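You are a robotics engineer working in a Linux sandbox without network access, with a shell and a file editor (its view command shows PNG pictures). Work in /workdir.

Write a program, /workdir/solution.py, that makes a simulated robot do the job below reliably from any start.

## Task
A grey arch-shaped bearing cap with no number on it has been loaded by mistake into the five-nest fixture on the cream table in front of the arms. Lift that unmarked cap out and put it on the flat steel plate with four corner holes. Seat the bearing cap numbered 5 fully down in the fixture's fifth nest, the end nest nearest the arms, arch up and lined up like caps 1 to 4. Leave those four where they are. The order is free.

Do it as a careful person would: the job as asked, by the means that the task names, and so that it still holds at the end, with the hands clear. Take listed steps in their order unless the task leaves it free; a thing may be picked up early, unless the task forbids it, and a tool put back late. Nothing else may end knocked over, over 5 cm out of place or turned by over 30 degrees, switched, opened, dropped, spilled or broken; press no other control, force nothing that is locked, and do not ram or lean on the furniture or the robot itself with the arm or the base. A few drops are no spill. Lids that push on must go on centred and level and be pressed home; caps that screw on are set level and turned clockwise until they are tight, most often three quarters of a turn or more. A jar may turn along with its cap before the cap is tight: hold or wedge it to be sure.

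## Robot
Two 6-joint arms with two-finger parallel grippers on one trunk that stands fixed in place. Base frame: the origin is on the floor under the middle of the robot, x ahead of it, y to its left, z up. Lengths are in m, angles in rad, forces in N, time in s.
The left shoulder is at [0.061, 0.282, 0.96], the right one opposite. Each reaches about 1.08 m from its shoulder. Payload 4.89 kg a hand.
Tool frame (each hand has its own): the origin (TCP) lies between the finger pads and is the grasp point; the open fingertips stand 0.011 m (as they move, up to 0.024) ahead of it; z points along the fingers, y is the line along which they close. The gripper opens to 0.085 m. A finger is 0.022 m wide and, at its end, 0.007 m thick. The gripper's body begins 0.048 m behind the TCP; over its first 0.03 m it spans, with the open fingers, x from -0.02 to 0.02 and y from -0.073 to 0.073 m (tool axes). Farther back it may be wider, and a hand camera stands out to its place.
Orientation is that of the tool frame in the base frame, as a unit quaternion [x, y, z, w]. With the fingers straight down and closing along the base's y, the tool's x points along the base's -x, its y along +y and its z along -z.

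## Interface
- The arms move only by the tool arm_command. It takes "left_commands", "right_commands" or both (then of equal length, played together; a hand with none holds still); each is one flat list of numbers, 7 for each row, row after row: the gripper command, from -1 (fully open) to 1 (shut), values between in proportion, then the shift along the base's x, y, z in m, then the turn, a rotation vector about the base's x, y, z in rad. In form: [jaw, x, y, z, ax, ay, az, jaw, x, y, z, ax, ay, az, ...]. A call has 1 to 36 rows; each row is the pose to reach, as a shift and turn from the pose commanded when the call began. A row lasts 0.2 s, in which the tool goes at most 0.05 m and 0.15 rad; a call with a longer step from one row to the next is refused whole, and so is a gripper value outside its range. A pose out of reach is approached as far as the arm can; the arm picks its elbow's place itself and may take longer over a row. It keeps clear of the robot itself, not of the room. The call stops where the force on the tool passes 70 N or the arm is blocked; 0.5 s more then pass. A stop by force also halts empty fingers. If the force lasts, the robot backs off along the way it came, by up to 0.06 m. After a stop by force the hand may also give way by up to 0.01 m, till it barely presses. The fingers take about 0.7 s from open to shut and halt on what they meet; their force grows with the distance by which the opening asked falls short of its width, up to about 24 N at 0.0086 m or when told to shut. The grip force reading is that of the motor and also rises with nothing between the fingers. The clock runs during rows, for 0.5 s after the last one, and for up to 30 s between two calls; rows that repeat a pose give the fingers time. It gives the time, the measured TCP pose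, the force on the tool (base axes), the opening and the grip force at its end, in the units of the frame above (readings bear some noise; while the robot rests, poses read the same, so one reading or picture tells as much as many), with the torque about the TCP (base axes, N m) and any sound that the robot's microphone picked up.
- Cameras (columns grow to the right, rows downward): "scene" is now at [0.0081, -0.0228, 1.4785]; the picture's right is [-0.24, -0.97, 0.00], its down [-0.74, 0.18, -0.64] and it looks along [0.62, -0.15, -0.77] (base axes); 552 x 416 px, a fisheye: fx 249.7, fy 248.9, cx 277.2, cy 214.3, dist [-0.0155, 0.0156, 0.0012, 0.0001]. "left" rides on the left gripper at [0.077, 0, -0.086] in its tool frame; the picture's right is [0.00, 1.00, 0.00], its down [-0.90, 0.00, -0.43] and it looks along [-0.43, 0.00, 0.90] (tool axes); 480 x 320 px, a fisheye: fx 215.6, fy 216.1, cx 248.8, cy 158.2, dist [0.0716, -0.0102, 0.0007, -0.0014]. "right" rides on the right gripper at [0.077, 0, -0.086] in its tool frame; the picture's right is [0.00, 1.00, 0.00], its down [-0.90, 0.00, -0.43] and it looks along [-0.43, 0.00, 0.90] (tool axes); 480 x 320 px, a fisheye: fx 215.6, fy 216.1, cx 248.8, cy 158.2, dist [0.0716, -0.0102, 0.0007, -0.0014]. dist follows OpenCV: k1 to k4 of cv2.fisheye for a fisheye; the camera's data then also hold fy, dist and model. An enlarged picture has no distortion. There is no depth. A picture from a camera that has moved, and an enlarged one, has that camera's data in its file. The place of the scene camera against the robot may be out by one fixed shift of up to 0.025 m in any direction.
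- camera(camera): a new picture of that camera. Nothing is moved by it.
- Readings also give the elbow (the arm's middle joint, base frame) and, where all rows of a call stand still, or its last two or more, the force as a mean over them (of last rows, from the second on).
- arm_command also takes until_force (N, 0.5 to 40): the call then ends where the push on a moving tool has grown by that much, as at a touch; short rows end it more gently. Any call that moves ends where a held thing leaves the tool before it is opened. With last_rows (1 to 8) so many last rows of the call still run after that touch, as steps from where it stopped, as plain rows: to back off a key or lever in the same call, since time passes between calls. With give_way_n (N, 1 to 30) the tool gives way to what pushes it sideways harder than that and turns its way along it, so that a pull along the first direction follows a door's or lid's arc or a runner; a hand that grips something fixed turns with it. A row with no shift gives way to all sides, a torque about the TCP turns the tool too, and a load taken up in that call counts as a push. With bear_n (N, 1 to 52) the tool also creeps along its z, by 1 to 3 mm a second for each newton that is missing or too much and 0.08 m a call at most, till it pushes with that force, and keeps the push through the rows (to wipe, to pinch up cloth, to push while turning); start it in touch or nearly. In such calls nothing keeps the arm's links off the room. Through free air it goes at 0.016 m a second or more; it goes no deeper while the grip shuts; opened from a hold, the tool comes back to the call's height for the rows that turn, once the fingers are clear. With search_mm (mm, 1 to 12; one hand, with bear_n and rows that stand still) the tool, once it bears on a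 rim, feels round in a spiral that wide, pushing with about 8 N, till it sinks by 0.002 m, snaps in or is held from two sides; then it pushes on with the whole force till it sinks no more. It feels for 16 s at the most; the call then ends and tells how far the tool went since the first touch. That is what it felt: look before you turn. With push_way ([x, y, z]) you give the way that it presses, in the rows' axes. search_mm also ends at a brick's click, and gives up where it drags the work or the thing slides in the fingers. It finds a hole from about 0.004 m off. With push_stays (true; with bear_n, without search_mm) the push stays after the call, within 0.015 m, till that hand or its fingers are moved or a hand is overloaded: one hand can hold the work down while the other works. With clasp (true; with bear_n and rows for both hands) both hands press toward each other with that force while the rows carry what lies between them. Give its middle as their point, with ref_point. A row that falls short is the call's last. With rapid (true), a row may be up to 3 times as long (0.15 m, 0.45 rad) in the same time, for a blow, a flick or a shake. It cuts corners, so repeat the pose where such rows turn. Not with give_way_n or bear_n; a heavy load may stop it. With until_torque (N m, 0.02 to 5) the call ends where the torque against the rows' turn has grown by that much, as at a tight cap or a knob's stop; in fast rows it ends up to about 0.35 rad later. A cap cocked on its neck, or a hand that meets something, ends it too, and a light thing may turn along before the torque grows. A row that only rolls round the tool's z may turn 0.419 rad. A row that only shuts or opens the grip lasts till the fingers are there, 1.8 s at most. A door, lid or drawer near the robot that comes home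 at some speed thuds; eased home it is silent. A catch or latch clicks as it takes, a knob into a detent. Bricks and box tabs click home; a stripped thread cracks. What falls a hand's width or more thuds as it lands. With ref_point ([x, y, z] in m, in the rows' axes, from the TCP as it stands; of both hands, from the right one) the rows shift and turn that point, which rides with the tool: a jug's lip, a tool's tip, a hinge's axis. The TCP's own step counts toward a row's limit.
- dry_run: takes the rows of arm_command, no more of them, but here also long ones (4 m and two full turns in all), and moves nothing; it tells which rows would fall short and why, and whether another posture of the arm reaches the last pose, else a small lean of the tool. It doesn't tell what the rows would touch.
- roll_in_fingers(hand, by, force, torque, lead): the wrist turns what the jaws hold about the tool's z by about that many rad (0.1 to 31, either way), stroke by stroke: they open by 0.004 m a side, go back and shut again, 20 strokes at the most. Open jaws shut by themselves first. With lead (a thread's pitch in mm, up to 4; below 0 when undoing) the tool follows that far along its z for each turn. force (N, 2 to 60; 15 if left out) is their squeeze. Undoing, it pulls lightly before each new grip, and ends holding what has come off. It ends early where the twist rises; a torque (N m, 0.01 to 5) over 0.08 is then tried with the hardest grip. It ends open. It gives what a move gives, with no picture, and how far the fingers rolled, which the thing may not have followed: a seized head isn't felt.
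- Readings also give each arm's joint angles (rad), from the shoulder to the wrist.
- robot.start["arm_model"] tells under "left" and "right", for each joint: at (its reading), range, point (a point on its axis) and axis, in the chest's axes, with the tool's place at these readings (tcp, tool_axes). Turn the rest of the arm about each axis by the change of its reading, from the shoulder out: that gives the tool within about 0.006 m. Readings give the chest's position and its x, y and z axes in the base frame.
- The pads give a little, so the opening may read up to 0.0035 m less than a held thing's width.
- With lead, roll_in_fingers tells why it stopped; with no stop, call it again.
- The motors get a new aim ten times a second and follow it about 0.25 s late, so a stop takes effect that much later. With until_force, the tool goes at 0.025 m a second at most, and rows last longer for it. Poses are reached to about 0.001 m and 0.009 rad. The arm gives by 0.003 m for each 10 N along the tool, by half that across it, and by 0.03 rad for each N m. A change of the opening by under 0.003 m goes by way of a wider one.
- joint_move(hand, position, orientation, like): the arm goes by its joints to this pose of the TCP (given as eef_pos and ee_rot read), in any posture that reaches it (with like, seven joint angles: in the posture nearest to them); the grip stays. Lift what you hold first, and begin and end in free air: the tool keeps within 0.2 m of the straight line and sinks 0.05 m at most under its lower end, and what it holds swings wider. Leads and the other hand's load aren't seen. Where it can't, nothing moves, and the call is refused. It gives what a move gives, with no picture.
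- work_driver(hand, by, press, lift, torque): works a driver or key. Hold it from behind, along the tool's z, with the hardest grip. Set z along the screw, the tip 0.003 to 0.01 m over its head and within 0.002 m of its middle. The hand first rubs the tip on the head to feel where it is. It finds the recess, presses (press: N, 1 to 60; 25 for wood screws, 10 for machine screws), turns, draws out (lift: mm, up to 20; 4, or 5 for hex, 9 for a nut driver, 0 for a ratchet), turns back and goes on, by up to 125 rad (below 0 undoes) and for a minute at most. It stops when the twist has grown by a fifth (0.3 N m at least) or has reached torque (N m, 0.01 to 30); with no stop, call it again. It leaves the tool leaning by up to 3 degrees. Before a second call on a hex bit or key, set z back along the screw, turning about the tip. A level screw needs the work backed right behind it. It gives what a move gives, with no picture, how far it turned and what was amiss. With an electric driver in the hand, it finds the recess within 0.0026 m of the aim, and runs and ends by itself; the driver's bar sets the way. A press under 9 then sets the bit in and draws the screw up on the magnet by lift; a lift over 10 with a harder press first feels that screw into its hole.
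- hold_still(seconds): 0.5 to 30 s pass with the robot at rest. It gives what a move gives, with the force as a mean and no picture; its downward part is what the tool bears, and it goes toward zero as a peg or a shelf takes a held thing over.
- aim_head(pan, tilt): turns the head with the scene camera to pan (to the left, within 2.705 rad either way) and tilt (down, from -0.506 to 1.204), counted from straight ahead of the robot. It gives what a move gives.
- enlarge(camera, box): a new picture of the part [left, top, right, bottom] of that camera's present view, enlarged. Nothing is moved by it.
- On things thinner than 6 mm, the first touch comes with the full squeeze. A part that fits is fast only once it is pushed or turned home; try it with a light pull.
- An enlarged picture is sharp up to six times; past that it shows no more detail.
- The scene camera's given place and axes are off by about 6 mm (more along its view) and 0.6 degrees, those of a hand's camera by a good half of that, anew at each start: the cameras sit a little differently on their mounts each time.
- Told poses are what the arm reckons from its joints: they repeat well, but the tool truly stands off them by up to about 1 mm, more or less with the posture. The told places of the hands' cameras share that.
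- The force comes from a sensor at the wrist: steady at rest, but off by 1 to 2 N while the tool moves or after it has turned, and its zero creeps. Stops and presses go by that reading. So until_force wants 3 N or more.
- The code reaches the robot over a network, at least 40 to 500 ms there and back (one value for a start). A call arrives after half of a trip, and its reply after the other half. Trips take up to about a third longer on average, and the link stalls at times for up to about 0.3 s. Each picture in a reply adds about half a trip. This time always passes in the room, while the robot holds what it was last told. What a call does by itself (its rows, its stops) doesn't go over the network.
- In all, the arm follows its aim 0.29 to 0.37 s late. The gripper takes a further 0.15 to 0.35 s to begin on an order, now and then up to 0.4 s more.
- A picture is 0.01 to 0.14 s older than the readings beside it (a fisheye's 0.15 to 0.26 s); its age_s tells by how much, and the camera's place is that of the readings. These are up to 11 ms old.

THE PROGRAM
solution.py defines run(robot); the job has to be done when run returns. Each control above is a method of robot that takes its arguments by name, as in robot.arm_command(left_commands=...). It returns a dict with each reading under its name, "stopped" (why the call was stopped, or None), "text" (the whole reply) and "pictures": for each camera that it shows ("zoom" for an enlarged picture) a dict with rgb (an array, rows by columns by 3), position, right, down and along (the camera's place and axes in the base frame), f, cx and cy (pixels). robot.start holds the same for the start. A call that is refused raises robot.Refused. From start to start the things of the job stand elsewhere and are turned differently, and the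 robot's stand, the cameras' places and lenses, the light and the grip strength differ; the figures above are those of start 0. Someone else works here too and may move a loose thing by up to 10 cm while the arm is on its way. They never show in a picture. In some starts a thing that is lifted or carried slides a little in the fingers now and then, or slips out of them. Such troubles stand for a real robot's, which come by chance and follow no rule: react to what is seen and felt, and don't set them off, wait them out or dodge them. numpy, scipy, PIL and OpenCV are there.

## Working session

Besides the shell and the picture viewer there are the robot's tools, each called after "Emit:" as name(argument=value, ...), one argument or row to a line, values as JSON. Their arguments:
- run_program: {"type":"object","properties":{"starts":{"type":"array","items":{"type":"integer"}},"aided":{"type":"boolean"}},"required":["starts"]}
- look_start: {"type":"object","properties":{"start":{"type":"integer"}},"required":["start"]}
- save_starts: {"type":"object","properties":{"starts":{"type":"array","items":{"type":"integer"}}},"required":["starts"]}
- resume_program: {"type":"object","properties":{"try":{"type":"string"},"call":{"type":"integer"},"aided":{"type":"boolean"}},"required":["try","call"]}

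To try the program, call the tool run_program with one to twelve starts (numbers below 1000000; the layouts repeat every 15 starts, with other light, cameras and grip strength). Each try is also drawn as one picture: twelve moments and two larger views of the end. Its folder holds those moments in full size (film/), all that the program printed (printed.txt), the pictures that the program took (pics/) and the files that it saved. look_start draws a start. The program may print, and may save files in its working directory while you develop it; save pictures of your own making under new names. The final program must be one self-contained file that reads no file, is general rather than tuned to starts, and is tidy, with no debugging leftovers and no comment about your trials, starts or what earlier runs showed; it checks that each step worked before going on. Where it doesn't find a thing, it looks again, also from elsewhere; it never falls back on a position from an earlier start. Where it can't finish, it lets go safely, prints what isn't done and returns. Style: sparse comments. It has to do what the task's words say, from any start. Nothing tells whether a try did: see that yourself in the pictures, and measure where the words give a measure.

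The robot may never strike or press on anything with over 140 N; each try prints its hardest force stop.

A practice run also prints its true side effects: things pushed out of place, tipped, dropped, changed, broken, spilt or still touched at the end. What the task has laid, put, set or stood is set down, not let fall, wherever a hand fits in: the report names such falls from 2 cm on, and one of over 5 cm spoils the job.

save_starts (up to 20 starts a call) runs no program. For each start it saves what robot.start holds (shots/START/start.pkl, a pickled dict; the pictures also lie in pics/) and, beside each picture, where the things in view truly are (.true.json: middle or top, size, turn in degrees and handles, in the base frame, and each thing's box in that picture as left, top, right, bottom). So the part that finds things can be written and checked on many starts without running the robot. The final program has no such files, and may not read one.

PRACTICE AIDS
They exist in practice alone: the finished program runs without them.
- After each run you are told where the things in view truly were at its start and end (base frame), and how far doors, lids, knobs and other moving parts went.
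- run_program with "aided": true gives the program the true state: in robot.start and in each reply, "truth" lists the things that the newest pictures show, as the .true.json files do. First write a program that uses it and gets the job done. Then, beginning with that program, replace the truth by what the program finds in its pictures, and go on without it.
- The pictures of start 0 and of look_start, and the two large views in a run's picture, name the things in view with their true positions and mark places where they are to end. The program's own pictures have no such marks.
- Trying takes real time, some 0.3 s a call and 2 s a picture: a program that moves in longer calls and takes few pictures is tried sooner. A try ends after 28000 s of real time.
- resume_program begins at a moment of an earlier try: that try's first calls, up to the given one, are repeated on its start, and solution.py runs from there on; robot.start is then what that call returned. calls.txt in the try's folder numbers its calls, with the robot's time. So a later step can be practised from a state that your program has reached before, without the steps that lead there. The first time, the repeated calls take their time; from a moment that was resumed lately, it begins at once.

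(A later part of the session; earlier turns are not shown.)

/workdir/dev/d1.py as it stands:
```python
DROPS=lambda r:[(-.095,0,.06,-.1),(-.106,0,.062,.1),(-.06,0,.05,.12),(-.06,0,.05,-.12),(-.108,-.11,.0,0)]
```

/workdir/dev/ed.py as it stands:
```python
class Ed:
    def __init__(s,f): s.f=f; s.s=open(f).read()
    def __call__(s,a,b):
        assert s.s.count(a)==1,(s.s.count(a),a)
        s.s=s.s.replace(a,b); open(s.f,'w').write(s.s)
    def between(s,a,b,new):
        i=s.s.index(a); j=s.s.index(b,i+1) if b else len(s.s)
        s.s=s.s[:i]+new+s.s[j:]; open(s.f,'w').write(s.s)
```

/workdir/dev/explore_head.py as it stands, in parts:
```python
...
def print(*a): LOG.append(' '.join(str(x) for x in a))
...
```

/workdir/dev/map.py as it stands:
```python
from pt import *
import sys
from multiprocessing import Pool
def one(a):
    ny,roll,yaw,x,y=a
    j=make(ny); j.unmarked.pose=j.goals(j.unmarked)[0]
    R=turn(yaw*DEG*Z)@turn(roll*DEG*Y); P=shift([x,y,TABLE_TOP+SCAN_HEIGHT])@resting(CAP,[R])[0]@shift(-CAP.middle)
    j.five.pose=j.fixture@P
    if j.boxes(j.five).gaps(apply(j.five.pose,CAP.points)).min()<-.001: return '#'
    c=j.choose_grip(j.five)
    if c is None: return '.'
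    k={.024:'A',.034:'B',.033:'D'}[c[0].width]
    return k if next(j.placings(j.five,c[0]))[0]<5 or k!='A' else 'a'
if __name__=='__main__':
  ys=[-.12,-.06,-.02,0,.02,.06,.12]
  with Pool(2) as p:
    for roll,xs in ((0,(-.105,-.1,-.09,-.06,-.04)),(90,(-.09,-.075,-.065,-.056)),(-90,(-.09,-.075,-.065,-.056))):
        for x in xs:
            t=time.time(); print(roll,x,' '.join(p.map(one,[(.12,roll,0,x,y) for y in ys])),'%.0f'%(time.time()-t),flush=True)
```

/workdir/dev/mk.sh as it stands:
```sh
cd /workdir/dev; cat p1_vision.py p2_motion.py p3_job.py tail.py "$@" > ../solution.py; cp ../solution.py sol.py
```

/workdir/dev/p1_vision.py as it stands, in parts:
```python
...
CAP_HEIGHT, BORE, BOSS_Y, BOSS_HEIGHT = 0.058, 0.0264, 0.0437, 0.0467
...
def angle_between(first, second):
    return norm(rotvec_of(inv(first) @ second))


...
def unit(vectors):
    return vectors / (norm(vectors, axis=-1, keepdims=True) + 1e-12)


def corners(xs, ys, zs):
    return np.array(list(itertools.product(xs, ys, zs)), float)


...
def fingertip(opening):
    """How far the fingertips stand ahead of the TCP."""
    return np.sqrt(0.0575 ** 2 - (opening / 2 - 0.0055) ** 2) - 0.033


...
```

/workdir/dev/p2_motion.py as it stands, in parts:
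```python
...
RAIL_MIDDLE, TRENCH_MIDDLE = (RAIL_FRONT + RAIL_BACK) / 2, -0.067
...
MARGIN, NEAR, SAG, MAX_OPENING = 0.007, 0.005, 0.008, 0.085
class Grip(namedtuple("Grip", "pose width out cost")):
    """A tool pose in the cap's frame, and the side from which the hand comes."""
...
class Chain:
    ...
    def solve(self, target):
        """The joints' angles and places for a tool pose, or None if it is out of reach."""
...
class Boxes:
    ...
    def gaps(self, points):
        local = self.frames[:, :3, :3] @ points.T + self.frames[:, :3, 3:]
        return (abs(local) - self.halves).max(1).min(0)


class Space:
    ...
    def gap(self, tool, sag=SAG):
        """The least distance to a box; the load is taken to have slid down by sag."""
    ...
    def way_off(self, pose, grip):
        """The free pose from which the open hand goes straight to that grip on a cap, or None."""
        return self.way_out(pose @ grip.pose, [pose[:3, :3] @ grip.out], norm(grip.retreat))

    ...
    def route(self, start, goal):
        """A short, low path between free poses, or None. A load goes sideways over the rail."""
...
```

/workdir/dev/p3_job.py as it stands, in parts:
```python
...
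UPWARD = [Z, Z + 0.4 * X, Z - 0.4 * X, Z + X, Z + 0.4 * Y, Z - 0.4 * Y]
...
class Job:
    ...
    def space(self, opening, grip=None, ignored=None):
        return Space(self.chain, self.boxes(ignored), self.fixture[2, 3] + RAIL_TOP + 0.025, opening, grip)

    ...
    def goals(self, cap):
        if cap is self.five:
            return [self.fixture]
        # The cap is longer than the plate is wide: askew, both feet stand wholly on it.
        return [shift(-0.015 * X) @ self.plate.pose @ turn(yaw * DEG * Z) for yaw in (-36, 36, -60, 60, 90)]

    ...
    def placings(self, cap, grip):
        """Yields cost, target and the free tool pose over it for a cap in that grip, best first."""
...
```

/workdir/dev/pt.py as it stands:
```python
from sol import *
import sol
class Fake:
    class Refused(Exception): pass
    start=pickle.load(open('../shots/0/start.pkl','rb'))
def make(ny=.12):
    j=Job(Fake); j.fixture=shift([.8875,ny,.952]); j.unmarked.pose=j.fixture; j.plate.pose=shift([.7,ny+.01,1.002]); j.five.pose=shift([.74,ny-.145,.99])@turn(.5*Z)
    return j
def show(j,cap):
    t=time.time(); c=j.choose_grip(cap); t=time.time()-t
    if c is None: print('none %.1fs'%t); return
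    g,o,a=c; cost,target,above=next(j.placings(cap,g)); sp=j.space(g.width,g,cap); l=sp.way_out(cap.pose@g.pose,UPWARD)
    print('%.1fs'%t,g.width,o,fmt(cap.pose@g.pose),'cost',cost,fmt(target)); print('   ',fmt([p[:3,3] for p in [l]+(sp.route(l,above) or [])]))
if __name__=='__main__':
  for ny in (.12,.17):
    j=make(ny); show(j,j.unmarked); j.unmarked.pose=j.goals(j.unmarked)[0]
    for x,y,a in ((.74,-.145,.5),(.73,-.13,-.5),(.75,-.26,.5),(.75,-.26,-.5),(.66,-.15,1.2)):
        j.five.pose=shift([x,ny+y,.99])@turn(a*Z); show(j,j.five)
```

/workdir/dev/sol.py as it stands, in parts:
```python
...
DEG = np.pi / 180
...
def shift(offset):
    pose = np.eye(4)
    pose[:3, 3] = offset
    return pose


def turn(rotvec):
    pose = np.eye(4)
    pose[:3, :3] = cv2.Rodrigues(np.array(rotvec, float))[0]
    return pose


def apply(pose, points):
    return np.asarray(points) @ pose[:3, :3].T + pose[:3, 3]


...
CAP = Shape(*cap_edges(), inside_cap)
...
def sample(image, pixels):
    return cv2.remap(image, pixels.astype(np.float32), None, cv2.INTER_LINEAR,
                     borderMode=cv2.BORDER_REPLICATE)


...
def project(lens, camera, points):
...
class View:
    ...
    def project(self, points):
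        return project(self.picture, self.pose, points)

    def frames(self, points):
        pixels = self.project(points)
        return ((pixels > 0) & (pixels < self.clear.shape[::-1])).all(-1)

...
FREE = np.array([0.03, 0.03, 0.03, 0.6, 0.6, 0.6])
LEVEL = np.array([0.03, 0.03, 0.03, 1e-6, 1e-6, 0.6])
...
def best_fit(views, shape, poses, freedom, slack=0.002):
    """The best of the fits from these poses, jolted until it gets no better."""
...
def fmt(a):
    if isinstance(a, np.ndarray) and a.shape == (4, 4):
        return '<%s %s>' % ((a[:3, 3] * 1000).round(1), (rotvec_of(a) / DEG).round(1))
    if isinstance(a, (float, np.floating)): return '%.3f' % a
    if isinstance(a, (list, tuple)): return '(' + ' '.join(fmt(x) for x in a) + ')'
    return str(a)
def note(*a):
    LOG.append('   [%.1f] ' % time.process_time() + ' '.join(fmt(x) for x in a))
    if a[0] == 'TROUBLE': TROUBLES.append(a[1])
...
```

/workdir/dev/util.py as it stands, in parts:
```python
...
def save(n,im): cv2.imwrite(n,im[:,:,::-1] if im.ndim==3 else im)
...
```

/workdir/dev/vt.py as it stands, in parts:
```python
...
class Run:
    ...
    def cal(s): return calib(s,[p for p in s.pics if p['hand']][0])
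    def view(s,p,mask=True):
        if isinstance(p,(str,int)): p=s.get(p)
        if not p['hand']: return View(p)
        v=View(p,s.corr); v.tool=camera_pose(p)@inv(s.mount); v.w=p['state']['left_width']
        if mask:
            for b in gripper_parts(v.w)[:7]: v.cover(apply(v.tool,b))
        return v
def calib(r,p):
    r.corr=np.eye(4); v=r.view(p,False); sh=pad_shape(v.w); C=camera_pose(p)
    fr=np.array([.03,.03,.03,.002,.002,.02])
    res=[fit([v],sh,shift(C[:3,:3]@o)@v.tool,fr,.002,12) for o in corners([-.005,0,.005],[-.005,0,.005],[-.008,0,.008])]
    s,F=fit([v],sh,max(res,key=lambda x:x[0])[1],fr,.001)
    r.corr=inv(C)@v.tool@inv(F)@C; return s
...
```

View /workdir/dev/t.png

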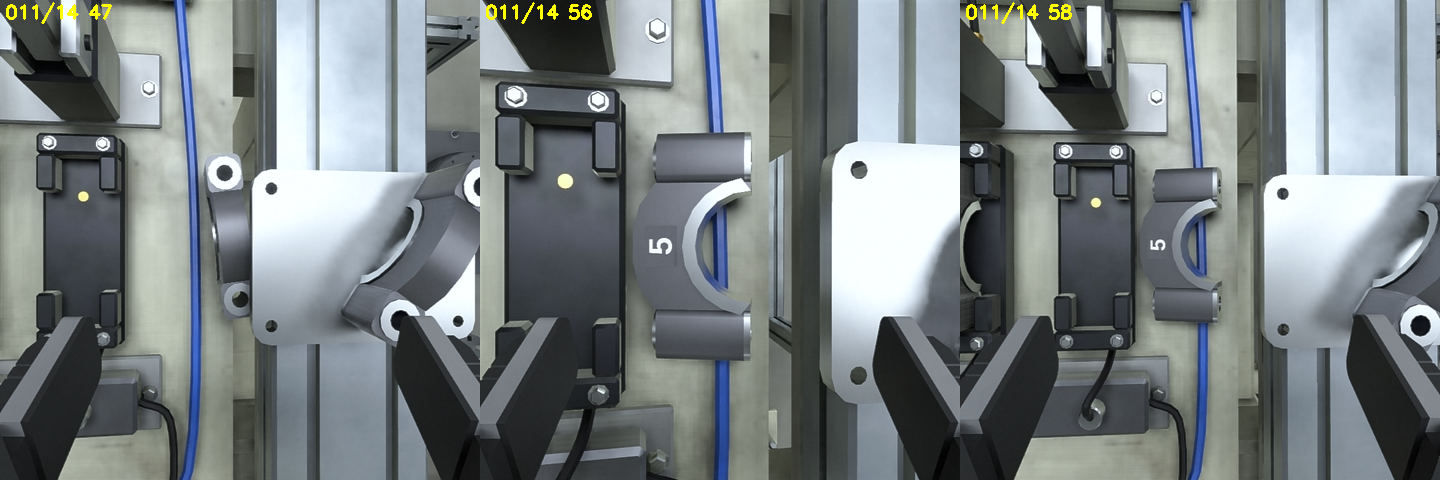

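```bash
cd /workdir/dev; cat > c.py <<'EOF'
from vt import *
r=Run('011/14'); r.cal()
for n in (30,47,58):
    v=r.view(n); print(n,fmt(best_fit([v],CAP,[shift([.682,.127,1.002])@turn(-35*DEG*Z)],LEVEL)))
ims=[]
for n in (9,47,56):
  v=r.view(n)
  xs=np.arange(-.11,-.04,.0005); ys=np.arange(-.2,.28,.02)
  for z in (-.0165,):
    P=np.array([[[x,y,z] for x in xs] for y in ys])+[.8875,.119,.952]
    im=sample(v.image,v.project(P)); b=(im[...,2]>1.5*im[...,0])&(im[...,2]>40)&v.frames(P)
    print(n,[(round(y*1000),round(xs[k].mean()*1000,1).item(),k.sum().item()/2) for y,k in zip(ys,b) if k.any()])
v=r.view(9); xs=np.arange(-.3,.1,.0007); ys=np.arange(-.28,.28,.0007)
P=np.stack(np.broadcast_arrays(xs[::-1,None],ys[None,::-1],-.018),-1)+[.8875,.119,.952]
r=Run('005/0'); calib(r,[p for p in r.pics if 'zoom' in p['id']][2]); v=r.view([p for p in r.pics if 'left' in p['id']][0]); P[...,1]+=.05
save('t.png',sample(v.image,v.project(P)).astype(np.uint8))
EOF
python3 c.py
```

```text
30 (0.805 <[ 685.1  127.9 1000.5] [  0.    0.  -36.2]>)
47 (0.685 <[ 679.4  126.  1002.7] [ -0.   -0.  -33.6]>)
58 (0.757 <[ 678.1  125.9 1001.2] [ -0.   -0.  -33.3]>)Traceback (most recent call last):
  File "/workdir/dev/c.py", line 7, in <module>
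    v=r.view(n)
  File "/workdir/dev/vt.py", line 38, in view
    if isinstance(p,(str,int)): p=s.get(p)
                                  ~~~~~^^^
  File "/workdir/dev/vt.py", line 35, in get
    def get(s,id): return [p for p in s.pics if (p['n']==id if isinstance(id,int) else p['id'].startswith(id))][0]
                          ~~~~~~~~~~~~~~~~~~~~~~~~~~~~~~~~~~~~~~~~~~~~~~~~~~~~~~~~~~~~~~~~~~~~~~~~~~~~~~~~~~~~~^^^
IndexError: list index out of range
```

View /workdir/dev/t.png

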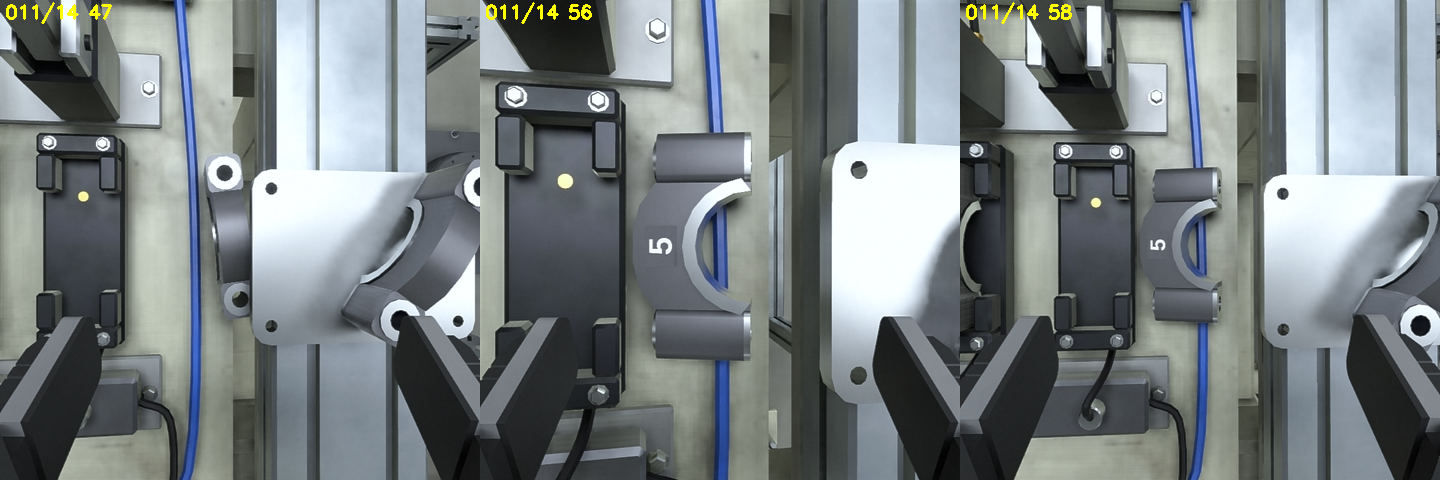

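```bash
cd /workdir/dev; cat > c.py <<'EOF'
from vt import *
r=Run('011/14'); r.cal()
vs=[r.view(p) for p in r.pics if p['hand'] and p['n']<60]
xs=np.arange(-.11,-.04,.0005)
for y in np.arange(-.18,.2,.03):
  A=[];B=[];W=[]
  for v in vs:
    P=np.array([[[x,y,-.0165] for x in xs]])+[.8875,.119,.952]
    im=sample(v.image,v.project(P)); b=((im[...,2]>1.6*im[...,0])&(im[...,2]>30)&v.frames(P))[0]
    if 10<b.sum()<24 and sample(v.clear,v.project(P))[0][np.convolve(b,np.ones(9),'same')>0].all():
        q=P[0][b].mean(0); s=(v.eye[0]-q[0])/(v.eye[2]-q[2]); A.append([1,-s]); B.append(q[0]-.8875); W.append(b.sum()/2)
  if len(A)>2: print(round(y,2),len(A),np.linalg.lstsq(A,B)[0]+[0,-.0165],np.ptp(np.array(A)[:,1]).round(2),np.median(W))
s,F=best_fit([r.view(56),r.view(58)],CAP,[shift([.7989,.1191,.9594])@turn(105.4*DEG*Y)],FREE); print(s,fmt(F),apply(F,CAP.points).min(0),apply(F,CAP.points).max(0))
EOF
python3 c.py
```

```text
-0.18 5 [-0.066  -0.0063] 0.32 9.0
-0.15 7 [-0.0683 -0.0081] 0.36 8.0
-0.12 9 [-0.0707 -0.0115] 0.75 8.0
-0.09 11 [-0.0734 -0.0122] 0.9 7.5
-0.06 10 [-0.0753 -0.0131] 0.9 7.75
-0.03 10 [-0.0764 -0.0121] 0.62 7.5
0.0 11 [-0.077  -0.0118] 0.62 7.5
0.03 7 [-0.0775 -0.0102] 0.43 7.5
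0.06 5 [-0.0774 -0.0123] 0.29 7.5
0.09 6 [-0.0772 -0.0092] 0.24 8.0
0.12 8 [-0.0764 -0.0042] 0.24 8.0
0.15 5 [-0.0747 -0.0052] 0.13 8.5
0.18 4 [-0.0701 -0.0025] 0.13 8.5
0.683929763898639 <[798.6 119.1 959.6] [  0.7 105.2   0.2]> [0.7951 0.0629 0.9339] [0.8574 0.1751 0.9719]
```

```bash
cd /workdir/dev; python3 - <<'EOF'
from ed import Ed
e=Ed('p1_vision.py')
e('from collections import namedtuple\n','from collections import namedtuple\nfrom functools import lru_cache\n')
e=Ed('p2_motion.py')
e('''    (-0.05, 0.45, 0.087''','''    (-0.078, -0.063, -0.19, -0.08, -0.1, -0.006),           # air hose
    (-0.0815, -0.072, -0.08, 0.19, -0.1, -0.008),
    (-0.05, 0.45, 0.087''')
e.between('def cap_grips','def hand_points','''def grips_at(middle, closing, out, width, depths, lean, roll, cost):
    for depth, across in itertools.product(depths, (closing, -closing)):
        pose = shift(middle)
        pose[:3, :3] = np.column_stack([np.cross(out, across), across, -out])
        pose = (pose @ turn(roll * DEG * X) @ turn(lean * DEG * Y) @ shift((depth - fingertip(width)) * Z))
        way = apply(turn(roll * DEG * np.cross(out, across)), out)
        pose = shift(closing * (closing @ way) * (depth - 0.008)) @ pose
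        yield Grip(pose, width, way, cost + 40 * (depths[0] - depth))


def cap_grips():
    """Grips across the web, over the arch's crown and across one leg."""
    for lean in range(-70, 71, 14):
        yield from grips_at(0.0455 * Z, X, Z, 0.024, (0.019, 0.011, 0.003), lean, 0, 0)
    for lean, roll in itertools.product(range(-28, 29, 14), (-14, 14)):
        yield from grips_at(0.0455 * Z, X, Z, 0.024, (0.011, 0.003), lean, roll, 1)
    for lean, out in itertools.product(range(-42, 43, 14), (X, -X)):
        if abs(lean) < 30:
            yield from grips_at(0.041 * Z, Z, out, 0.033, (0.008, 0.002), lean, 0, 2 + abs(lean) / 20)
        for y in (-0.039, 0.039):
            middle = [0, y, 0.003 - abs(lean) / 4000]
            yield from grips_at(middle, Y, out, 0.034, (0.008, 0.002), lean, 0, 4 + abs(lean) / 20)


GRIPS = list(cap_grips())


@lru_cache(32)
''')
e('''        solution = self.chain.solve(tool)
        if solution is None:
            return -np.inf
''','''        gap = self.boxes.gaps(np.vstack([apply(tool, self.hand), apply(tool, self.load) - sag * Z])).min()
        solution = gap > wanted and self.chain.solve(tool)
        if not solution:
            return -np.inf
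''')
e('''        gaps = self.boxes.gaps(np.vstack([links, apply(tool, self.hand), apply(tool, self.load) - sag * Z]))
        gaps[:len(links)] -= np.tile([0.085, 0.06, 0.055, 0.042], 6)
        return gaps.min()
''','''        return min(gap, (self.boxes.gaps(links) - np.tile([0.085, 0.06, 0.055, 0.042], 6)).min())
''')
e.between('    def gap(self, tool, sag=SAG)','    def way_off','''    def gap(self, tool, sag=0):
        """The least distance of hand and load from a box, with the load slid down by sag."""
        return self.boxes.gaps(np.vstack([apply(tool, self.hand), apply(tool, self.load) - sag * Z])).min()

    def allows(self, tool, margin=NEAR, sag=SAG):
        solution = self.gap(tool, sag) > margin and self.chain.solve(tool)
        if not solution:
            return False
        joints = np.vstack([solution[1][3:], apply(tool, -0.17 * Z)])
        links = np.linspace(joints[:-1], joints[1:], 6).reshape(-1, 3)
        return (self.boxes.gaps(links) > np.tile(LINK_RADII, 6) + margin).all()

    def way_out(self, tool, directions, least=0.0):
        """The nearest free pose on a straight line out of a tight place, or None."""
        limit = np.clip(self.gap(tool), -0.01, 0.001) - 0.001
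        for direction in directions:
            for distance in np.arange(least % 0.005, 0.15, 0.005):
                pose = shift(distance * unit(direction)) @ tool
                if not self.allows(pose, limit, 0):
                    break
                if distance > least - 0.001 and pose[2, 3] > self.level and self.allows(pose, MARGIN):
                    return pose
        return None

''')
e("all(self.gap(pose) > NEAR for pose in poses)","all(self.allows(pose) for pose in poses)")
e("MARGIN, NEAR, SAG, MAX_OPENING = 0.007, 0.005, 0.008, 0.085\n","MARGIN, NEAR, SAG, MAX_OPENING = 0.007, 0.005, 0.008, 0.085\nLINK_RADII = (0.085, 0.06, 0.055, 0.042)\n")
e('''        local = self.frames[:, :3, :3] @ points.T + self.frames[:, :3, 3:]
        return (abs(local) - self.halves).max(1).min(0)''','''        local = (self.frames[:, :3, :3] @ points.T + self.frames[:, :3, 3:]).astype(np.float32)
        return (abs(local) - self.halves).max(1).min(0)''')
e('self.halves = np.diff(spans) / 2','self.halves = np.diff(spans).astype(np.float32) / 2')
e=Ed('p3_job.py')
e('if space.gap(tool) < NEAR:','if space.gap(tool, SAG) < NEAR:')
e('if at_goal.gap(goal) > NEAR)','if at_goal.allows(goal))')
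e(', height=0.21, aside=None):',', height=0.21):')
e('''        if aside is None:
            aside =''','''        aside =''')
e(', aside=0.05 * Y','')
e('hand.gap(tool) > 0.001 and loaded.gap(tool, 0) > -0.002','hand.allows(tool, 0.001) and loaded.gap(tool) > -0.002')
e.between('    def choose_grip','    # Handling','''    def pickings(self, cap, pose):
        """Yields cost, grip, opening, approach and lifted pose for a cap in that pose, best first."""
        options = []
        for grip in GRIPS:
            tool = pose @ grip.pose
            misses = sum(norm(tool - tried) < 0.1 and norm((tool - tried)[:, 3]) < 0.005 for tried in cap.tried)
            cost = grip.cost + 0.5 * angle_between(self.home, tool) + misses
            options += [(cost - 20 * play, grip, play) for play in (0.028, 0.016, 0.008) if tool[2, 2] < -0.3]
        for cost, grip, play in sorted(options, key=lambda item: item[0]):
            hand = self.space(grip.width + play, None, cap)
            if hand.allows(pose @ grip.pose, 0.0005 + play / 10):
                approach = hand.way_off(pose, grip)
                lifted = self.space(grip.width, grip, cap).way_out(pose @ grip.pose, UPWARD)
                if approach is not None and lifted is not None:
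                    yield cost, grip, grip.width + play, approach, lifted

    def choose_grip(self, cap):
        """The best grip with which the cap can be taken and set down: grip, opening, approach pose."""
        least, best, seen = np.inf, None, set()
        for cost, grip, opening, approach, lifted in self.pickings(cap, cap.pose):
            if cost > least - 0.5 or (best and len(seen) > 12):
                break
            if id(grip) not in seen:
                seen.add(id(grip))
                for more, _, above in itertools.islice(self.placings(cap, grip), 2):
                    if cost + more < least and self.space(grip.width, grip, cap).route(lifted, above):
                        least, best = cost + more, (grip, opening, approach)
        note('grip', least, best and (best[0].width, best[0].pose, best[1]))
        return best

    def choose_draw(self, cap):
        """The short slide that best makes room for a grip; else one toward the trench's middle."""
        boxes, local = self.boxes(cap), apply(inv(self.fixture), cap.middle)
        limit = min(boxes.gaps(apply(cap.pose, CAP.points)).min(), 0) - 0.002
        options = [(np.inf, np.clip([TRENCH_MIDDLE - local[0], -0.3 * local[1], 0], -0.03, 0.03))]
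        for draw in corners((-0.02, -0.01, 0, 0.008, 0.016, 0.024), (-0.08, -0.04, 0, 0.04, 0.08), [0]):
            pose = shift(draw) @ cap.pose
            if draw.any() and limit < boxes.gaps(apply(pose, CAP.points)).min() < limit + 0.008:
                options += [(picking[0] + 5 * norm(draw), draw)
                            for picking in itertools.islice(self.pickings(cap, pose), 1)]
        return min(options, key=lambda item: item[0])[1]

''')
e('''        """Draws the cap a little toward the trench's open middle, under the shut fingertips."""
        local = apply(inv(self.fixture), cap.middle)
        draw = np.clip([TRENCH_MIDDLE - local[0], -0.3 * local[1], 0], -0.025, 0.025)
        spots = [([0, y, 0.0485], Z) for y in (-BOSS_Y, BOSS_Y)] + [(CAP_HEIGHT * Z, Z)]
''','''        """Slides the cap out of a tight place, under the shut fingertips."""
        draw = self.choose_draw(cap)
        leading = np.copysign(BOSS_Y, draw @ cap.pose[:3, 1])
        spots = [([0, y, 0.0485], Z) for y in (leading, -leading)] + [(CAP_HEIGHT * Z, Z)]
''')
e('''            if cap.pose[2, :3] @ normal < 0.6 or min(space.gap(tool), space.gap(shift(draw) @ tool)) < 0.001:
''','''            stroke = (shift(share * draw) @ tool for share in np.linspace(0, 1, 6))
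            if cap.pose[2, :3] @ normal < 0.6 or not all(space.allows(pose, 0.001) for pose in stroke):
''')
e('0.01, bear_n=10','0.02, bear_n=10')
e=Ed('map.py')
e(".034:'B',.033:'D'",".033:'B',.034:'D'")
EOF
sh mk.sh; cat > c.py <<'EOF'
from pt import *
j=make(.119); j.unmarked.pose=j.goals(j.unmarked)[0]; print(len(GRIPS))
sp=j.space(.024,GRIPS[0]); t=time.time()
for i in range(200): sp.gap(j.home)
print((time.time()-t)/200)
j.five.pose=shift([.7986,.1191,.9596])@turn(105.2*DEG*Y); show(j,j.five)
for P in (shift([.786,.116,.9285])@turn(7*DEG*Z),shift([.780,.116,.9285])@turn(-8*DEG*Y),shift([.780,.0,.9285])@turn(-8*DEG*Y),shift([.793,.116,.93])):
    j.five.pose=P; show(j,j.five); t=time.time(); print(j.choose_draw(j.five),time.time()-t)
EOF
python3 c.py
```

```text
258
0.0005049645900726318
1.0s 0.034 0.05 <[798.6 158.1 981.1] [  -0.  -178.8   -0. ]> cost 20.50723398199723 <[ 665.   -51.  1002.3] [ 0. 90.  0.]>
    ([0.7986 0.1581 1.0161] [0.732  0.1581 1.123 ] [0.6653 0.1581 1.123 ] [ 0.6653 -0.012   1.123 ] [ 0.6623 -0.012   1.123 ] [ 0.6593 -0.012   1.043 ])
none 0.1s
[ 0.008 -0.08   0.   ] 1.058978796005249
none 0.1s
[ 0.016 -0.08   0.   ] 1.5415537357330322
none 0.1s
[0.016 0.    0.   ] 1.3769993782043457
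none 0.1s
[ 0.   -0.08  0.  ] 1.692570686340332
```

```bash
cd /workdir/dev; python3 - <<'EOF'
from ed import Ed
e=Ed('p2_motion.py')
e.between('def grips_at','GRIPS = ','''def grips_at(middle, closing, out, width, depths, lean, cost):
    for depth, across in itertools.product(depths, (closing, -closing)):
        pose = shift(middle)
        pose[:3, :3] = np.column_stack([np.cross(out, across), across, -out])
        pose = pose @ turn(lean * DEG * Y) @ shift((depth - fingertip(width)) * Z)
        yield Grip(pose, width, out, cost + 40 * (depths[0] - depth))


def cap_grips():
    """Grips across the web, over the arch's crown and across one leg."""
    for lean in range(-70, 71, 14):
        yield from grips_at(0.0455 * Z, X, Z, 0.024, (0.019, 0.011, 0.003), lean, 0)
    for lean, out in itertools.product(range(-28, 29, 14), (X, -X)):
        yield from grips_at(0.041 * Z, Z, out, 0.033, (0.008, 0.002), lean, 2 + abs(lean) / 20)
    for lean, out, y in itertools.product(range(-42, 43, 14), (X, -X), (-0.039, 0.039)):
        yield from grips_at([0, y, 0.003 - abs(lean) / 4000], Y, out, 0.034, (0.008, 0.002), lean, 4 + abs(lean) / 20)


''')
EOF
echo 'DROPS=lambda r:[(-.095,0,.06,-.1),(-.106,0,.062,.1),(-.075,0,.05,.12),(-.06,0,.05,-.12),(-.04,0,.04,.12),(-.108,-.11,.0,0)]' > d1.py; sh mk.sh drop.py d1.py
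```

```text
(no output)
```

Emit:
run_program(
  starts=[14],
)

```text
start 14: the program ran to its end; ended at 371 s after 158 calls; force stops 0; side effects: none; picture: runs/012_start14/film.png
truly, at the start (base frame, m): unmarked bearing cap middle [0.887, 0.12, 0.981], turned 180.0 degrees; steel end plate middle [0.7, 0.13, 0.996], turned 180.0 degrees; bearing cap middle [0.75, -0.04, 1.019], turned 180.0 degrees; fifth gantry nest top [0.888, 0.12, 0.952], turned 180.0 degrees
truly, at the end (base frame, m): unmarked bearing cap middle [0.685, 0.129, 1.031], turned 144.0 degrees; steel end plate middle [0.7, 0.13, 0.996], turned 180.0 degrees; bearing cap middle [0.821, 0.121, 0.951], turned -1.0 degrees; fifth gantry nest top [0.888, 0.12, 0.952], turned 180.0 degrees; fifth air clamp middle [0.888, 0.01, 1.086], turned to 95.0 degrees (shut 0.0, open 95.0); bearing cap middle [0.981, 0.12, 0.981], turned 180.0 degrees; fourth air clamp middle [0.981, 0.01, 1.086], turned to 95.0 degrees (shut 0.0, open 95.0); bearing cap middle [1.074, 0.12, 0.981], turned 180.0 degrees; bearing cap middle [1.167, 0.12, 0.981], turned 180.0 degrees; bearing cap middle [1.26, 0.119, 0.981], turned 180.0 degrees
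truly, parts that move: fifth air clamp turns from 0 (shut) to 95 (open) degrees: 95 at the start, 95 to 95 on the way, 95 at the end; fourth air clamp turns from 0 (shut) to 95 (open) degrees: 95 at the start, 95 to 95 on the way, 95 at the end; third air clamp turns from 0 (shut) to 95 (open) degrees: 95 at the start, 95 to 95 on the way, 95 at the end; second air clamp turns from 0 (shut) to 95 (open) degrees: 95 at the start, 95 to 95 on the way, 95 at the end
42 [-0.095, 0.0, 0.06, -0.1] FAIL -95,0,-2,9,0,3,0 -67,1,1,9,0,-3,1 ['ve no room round cap 5']
```

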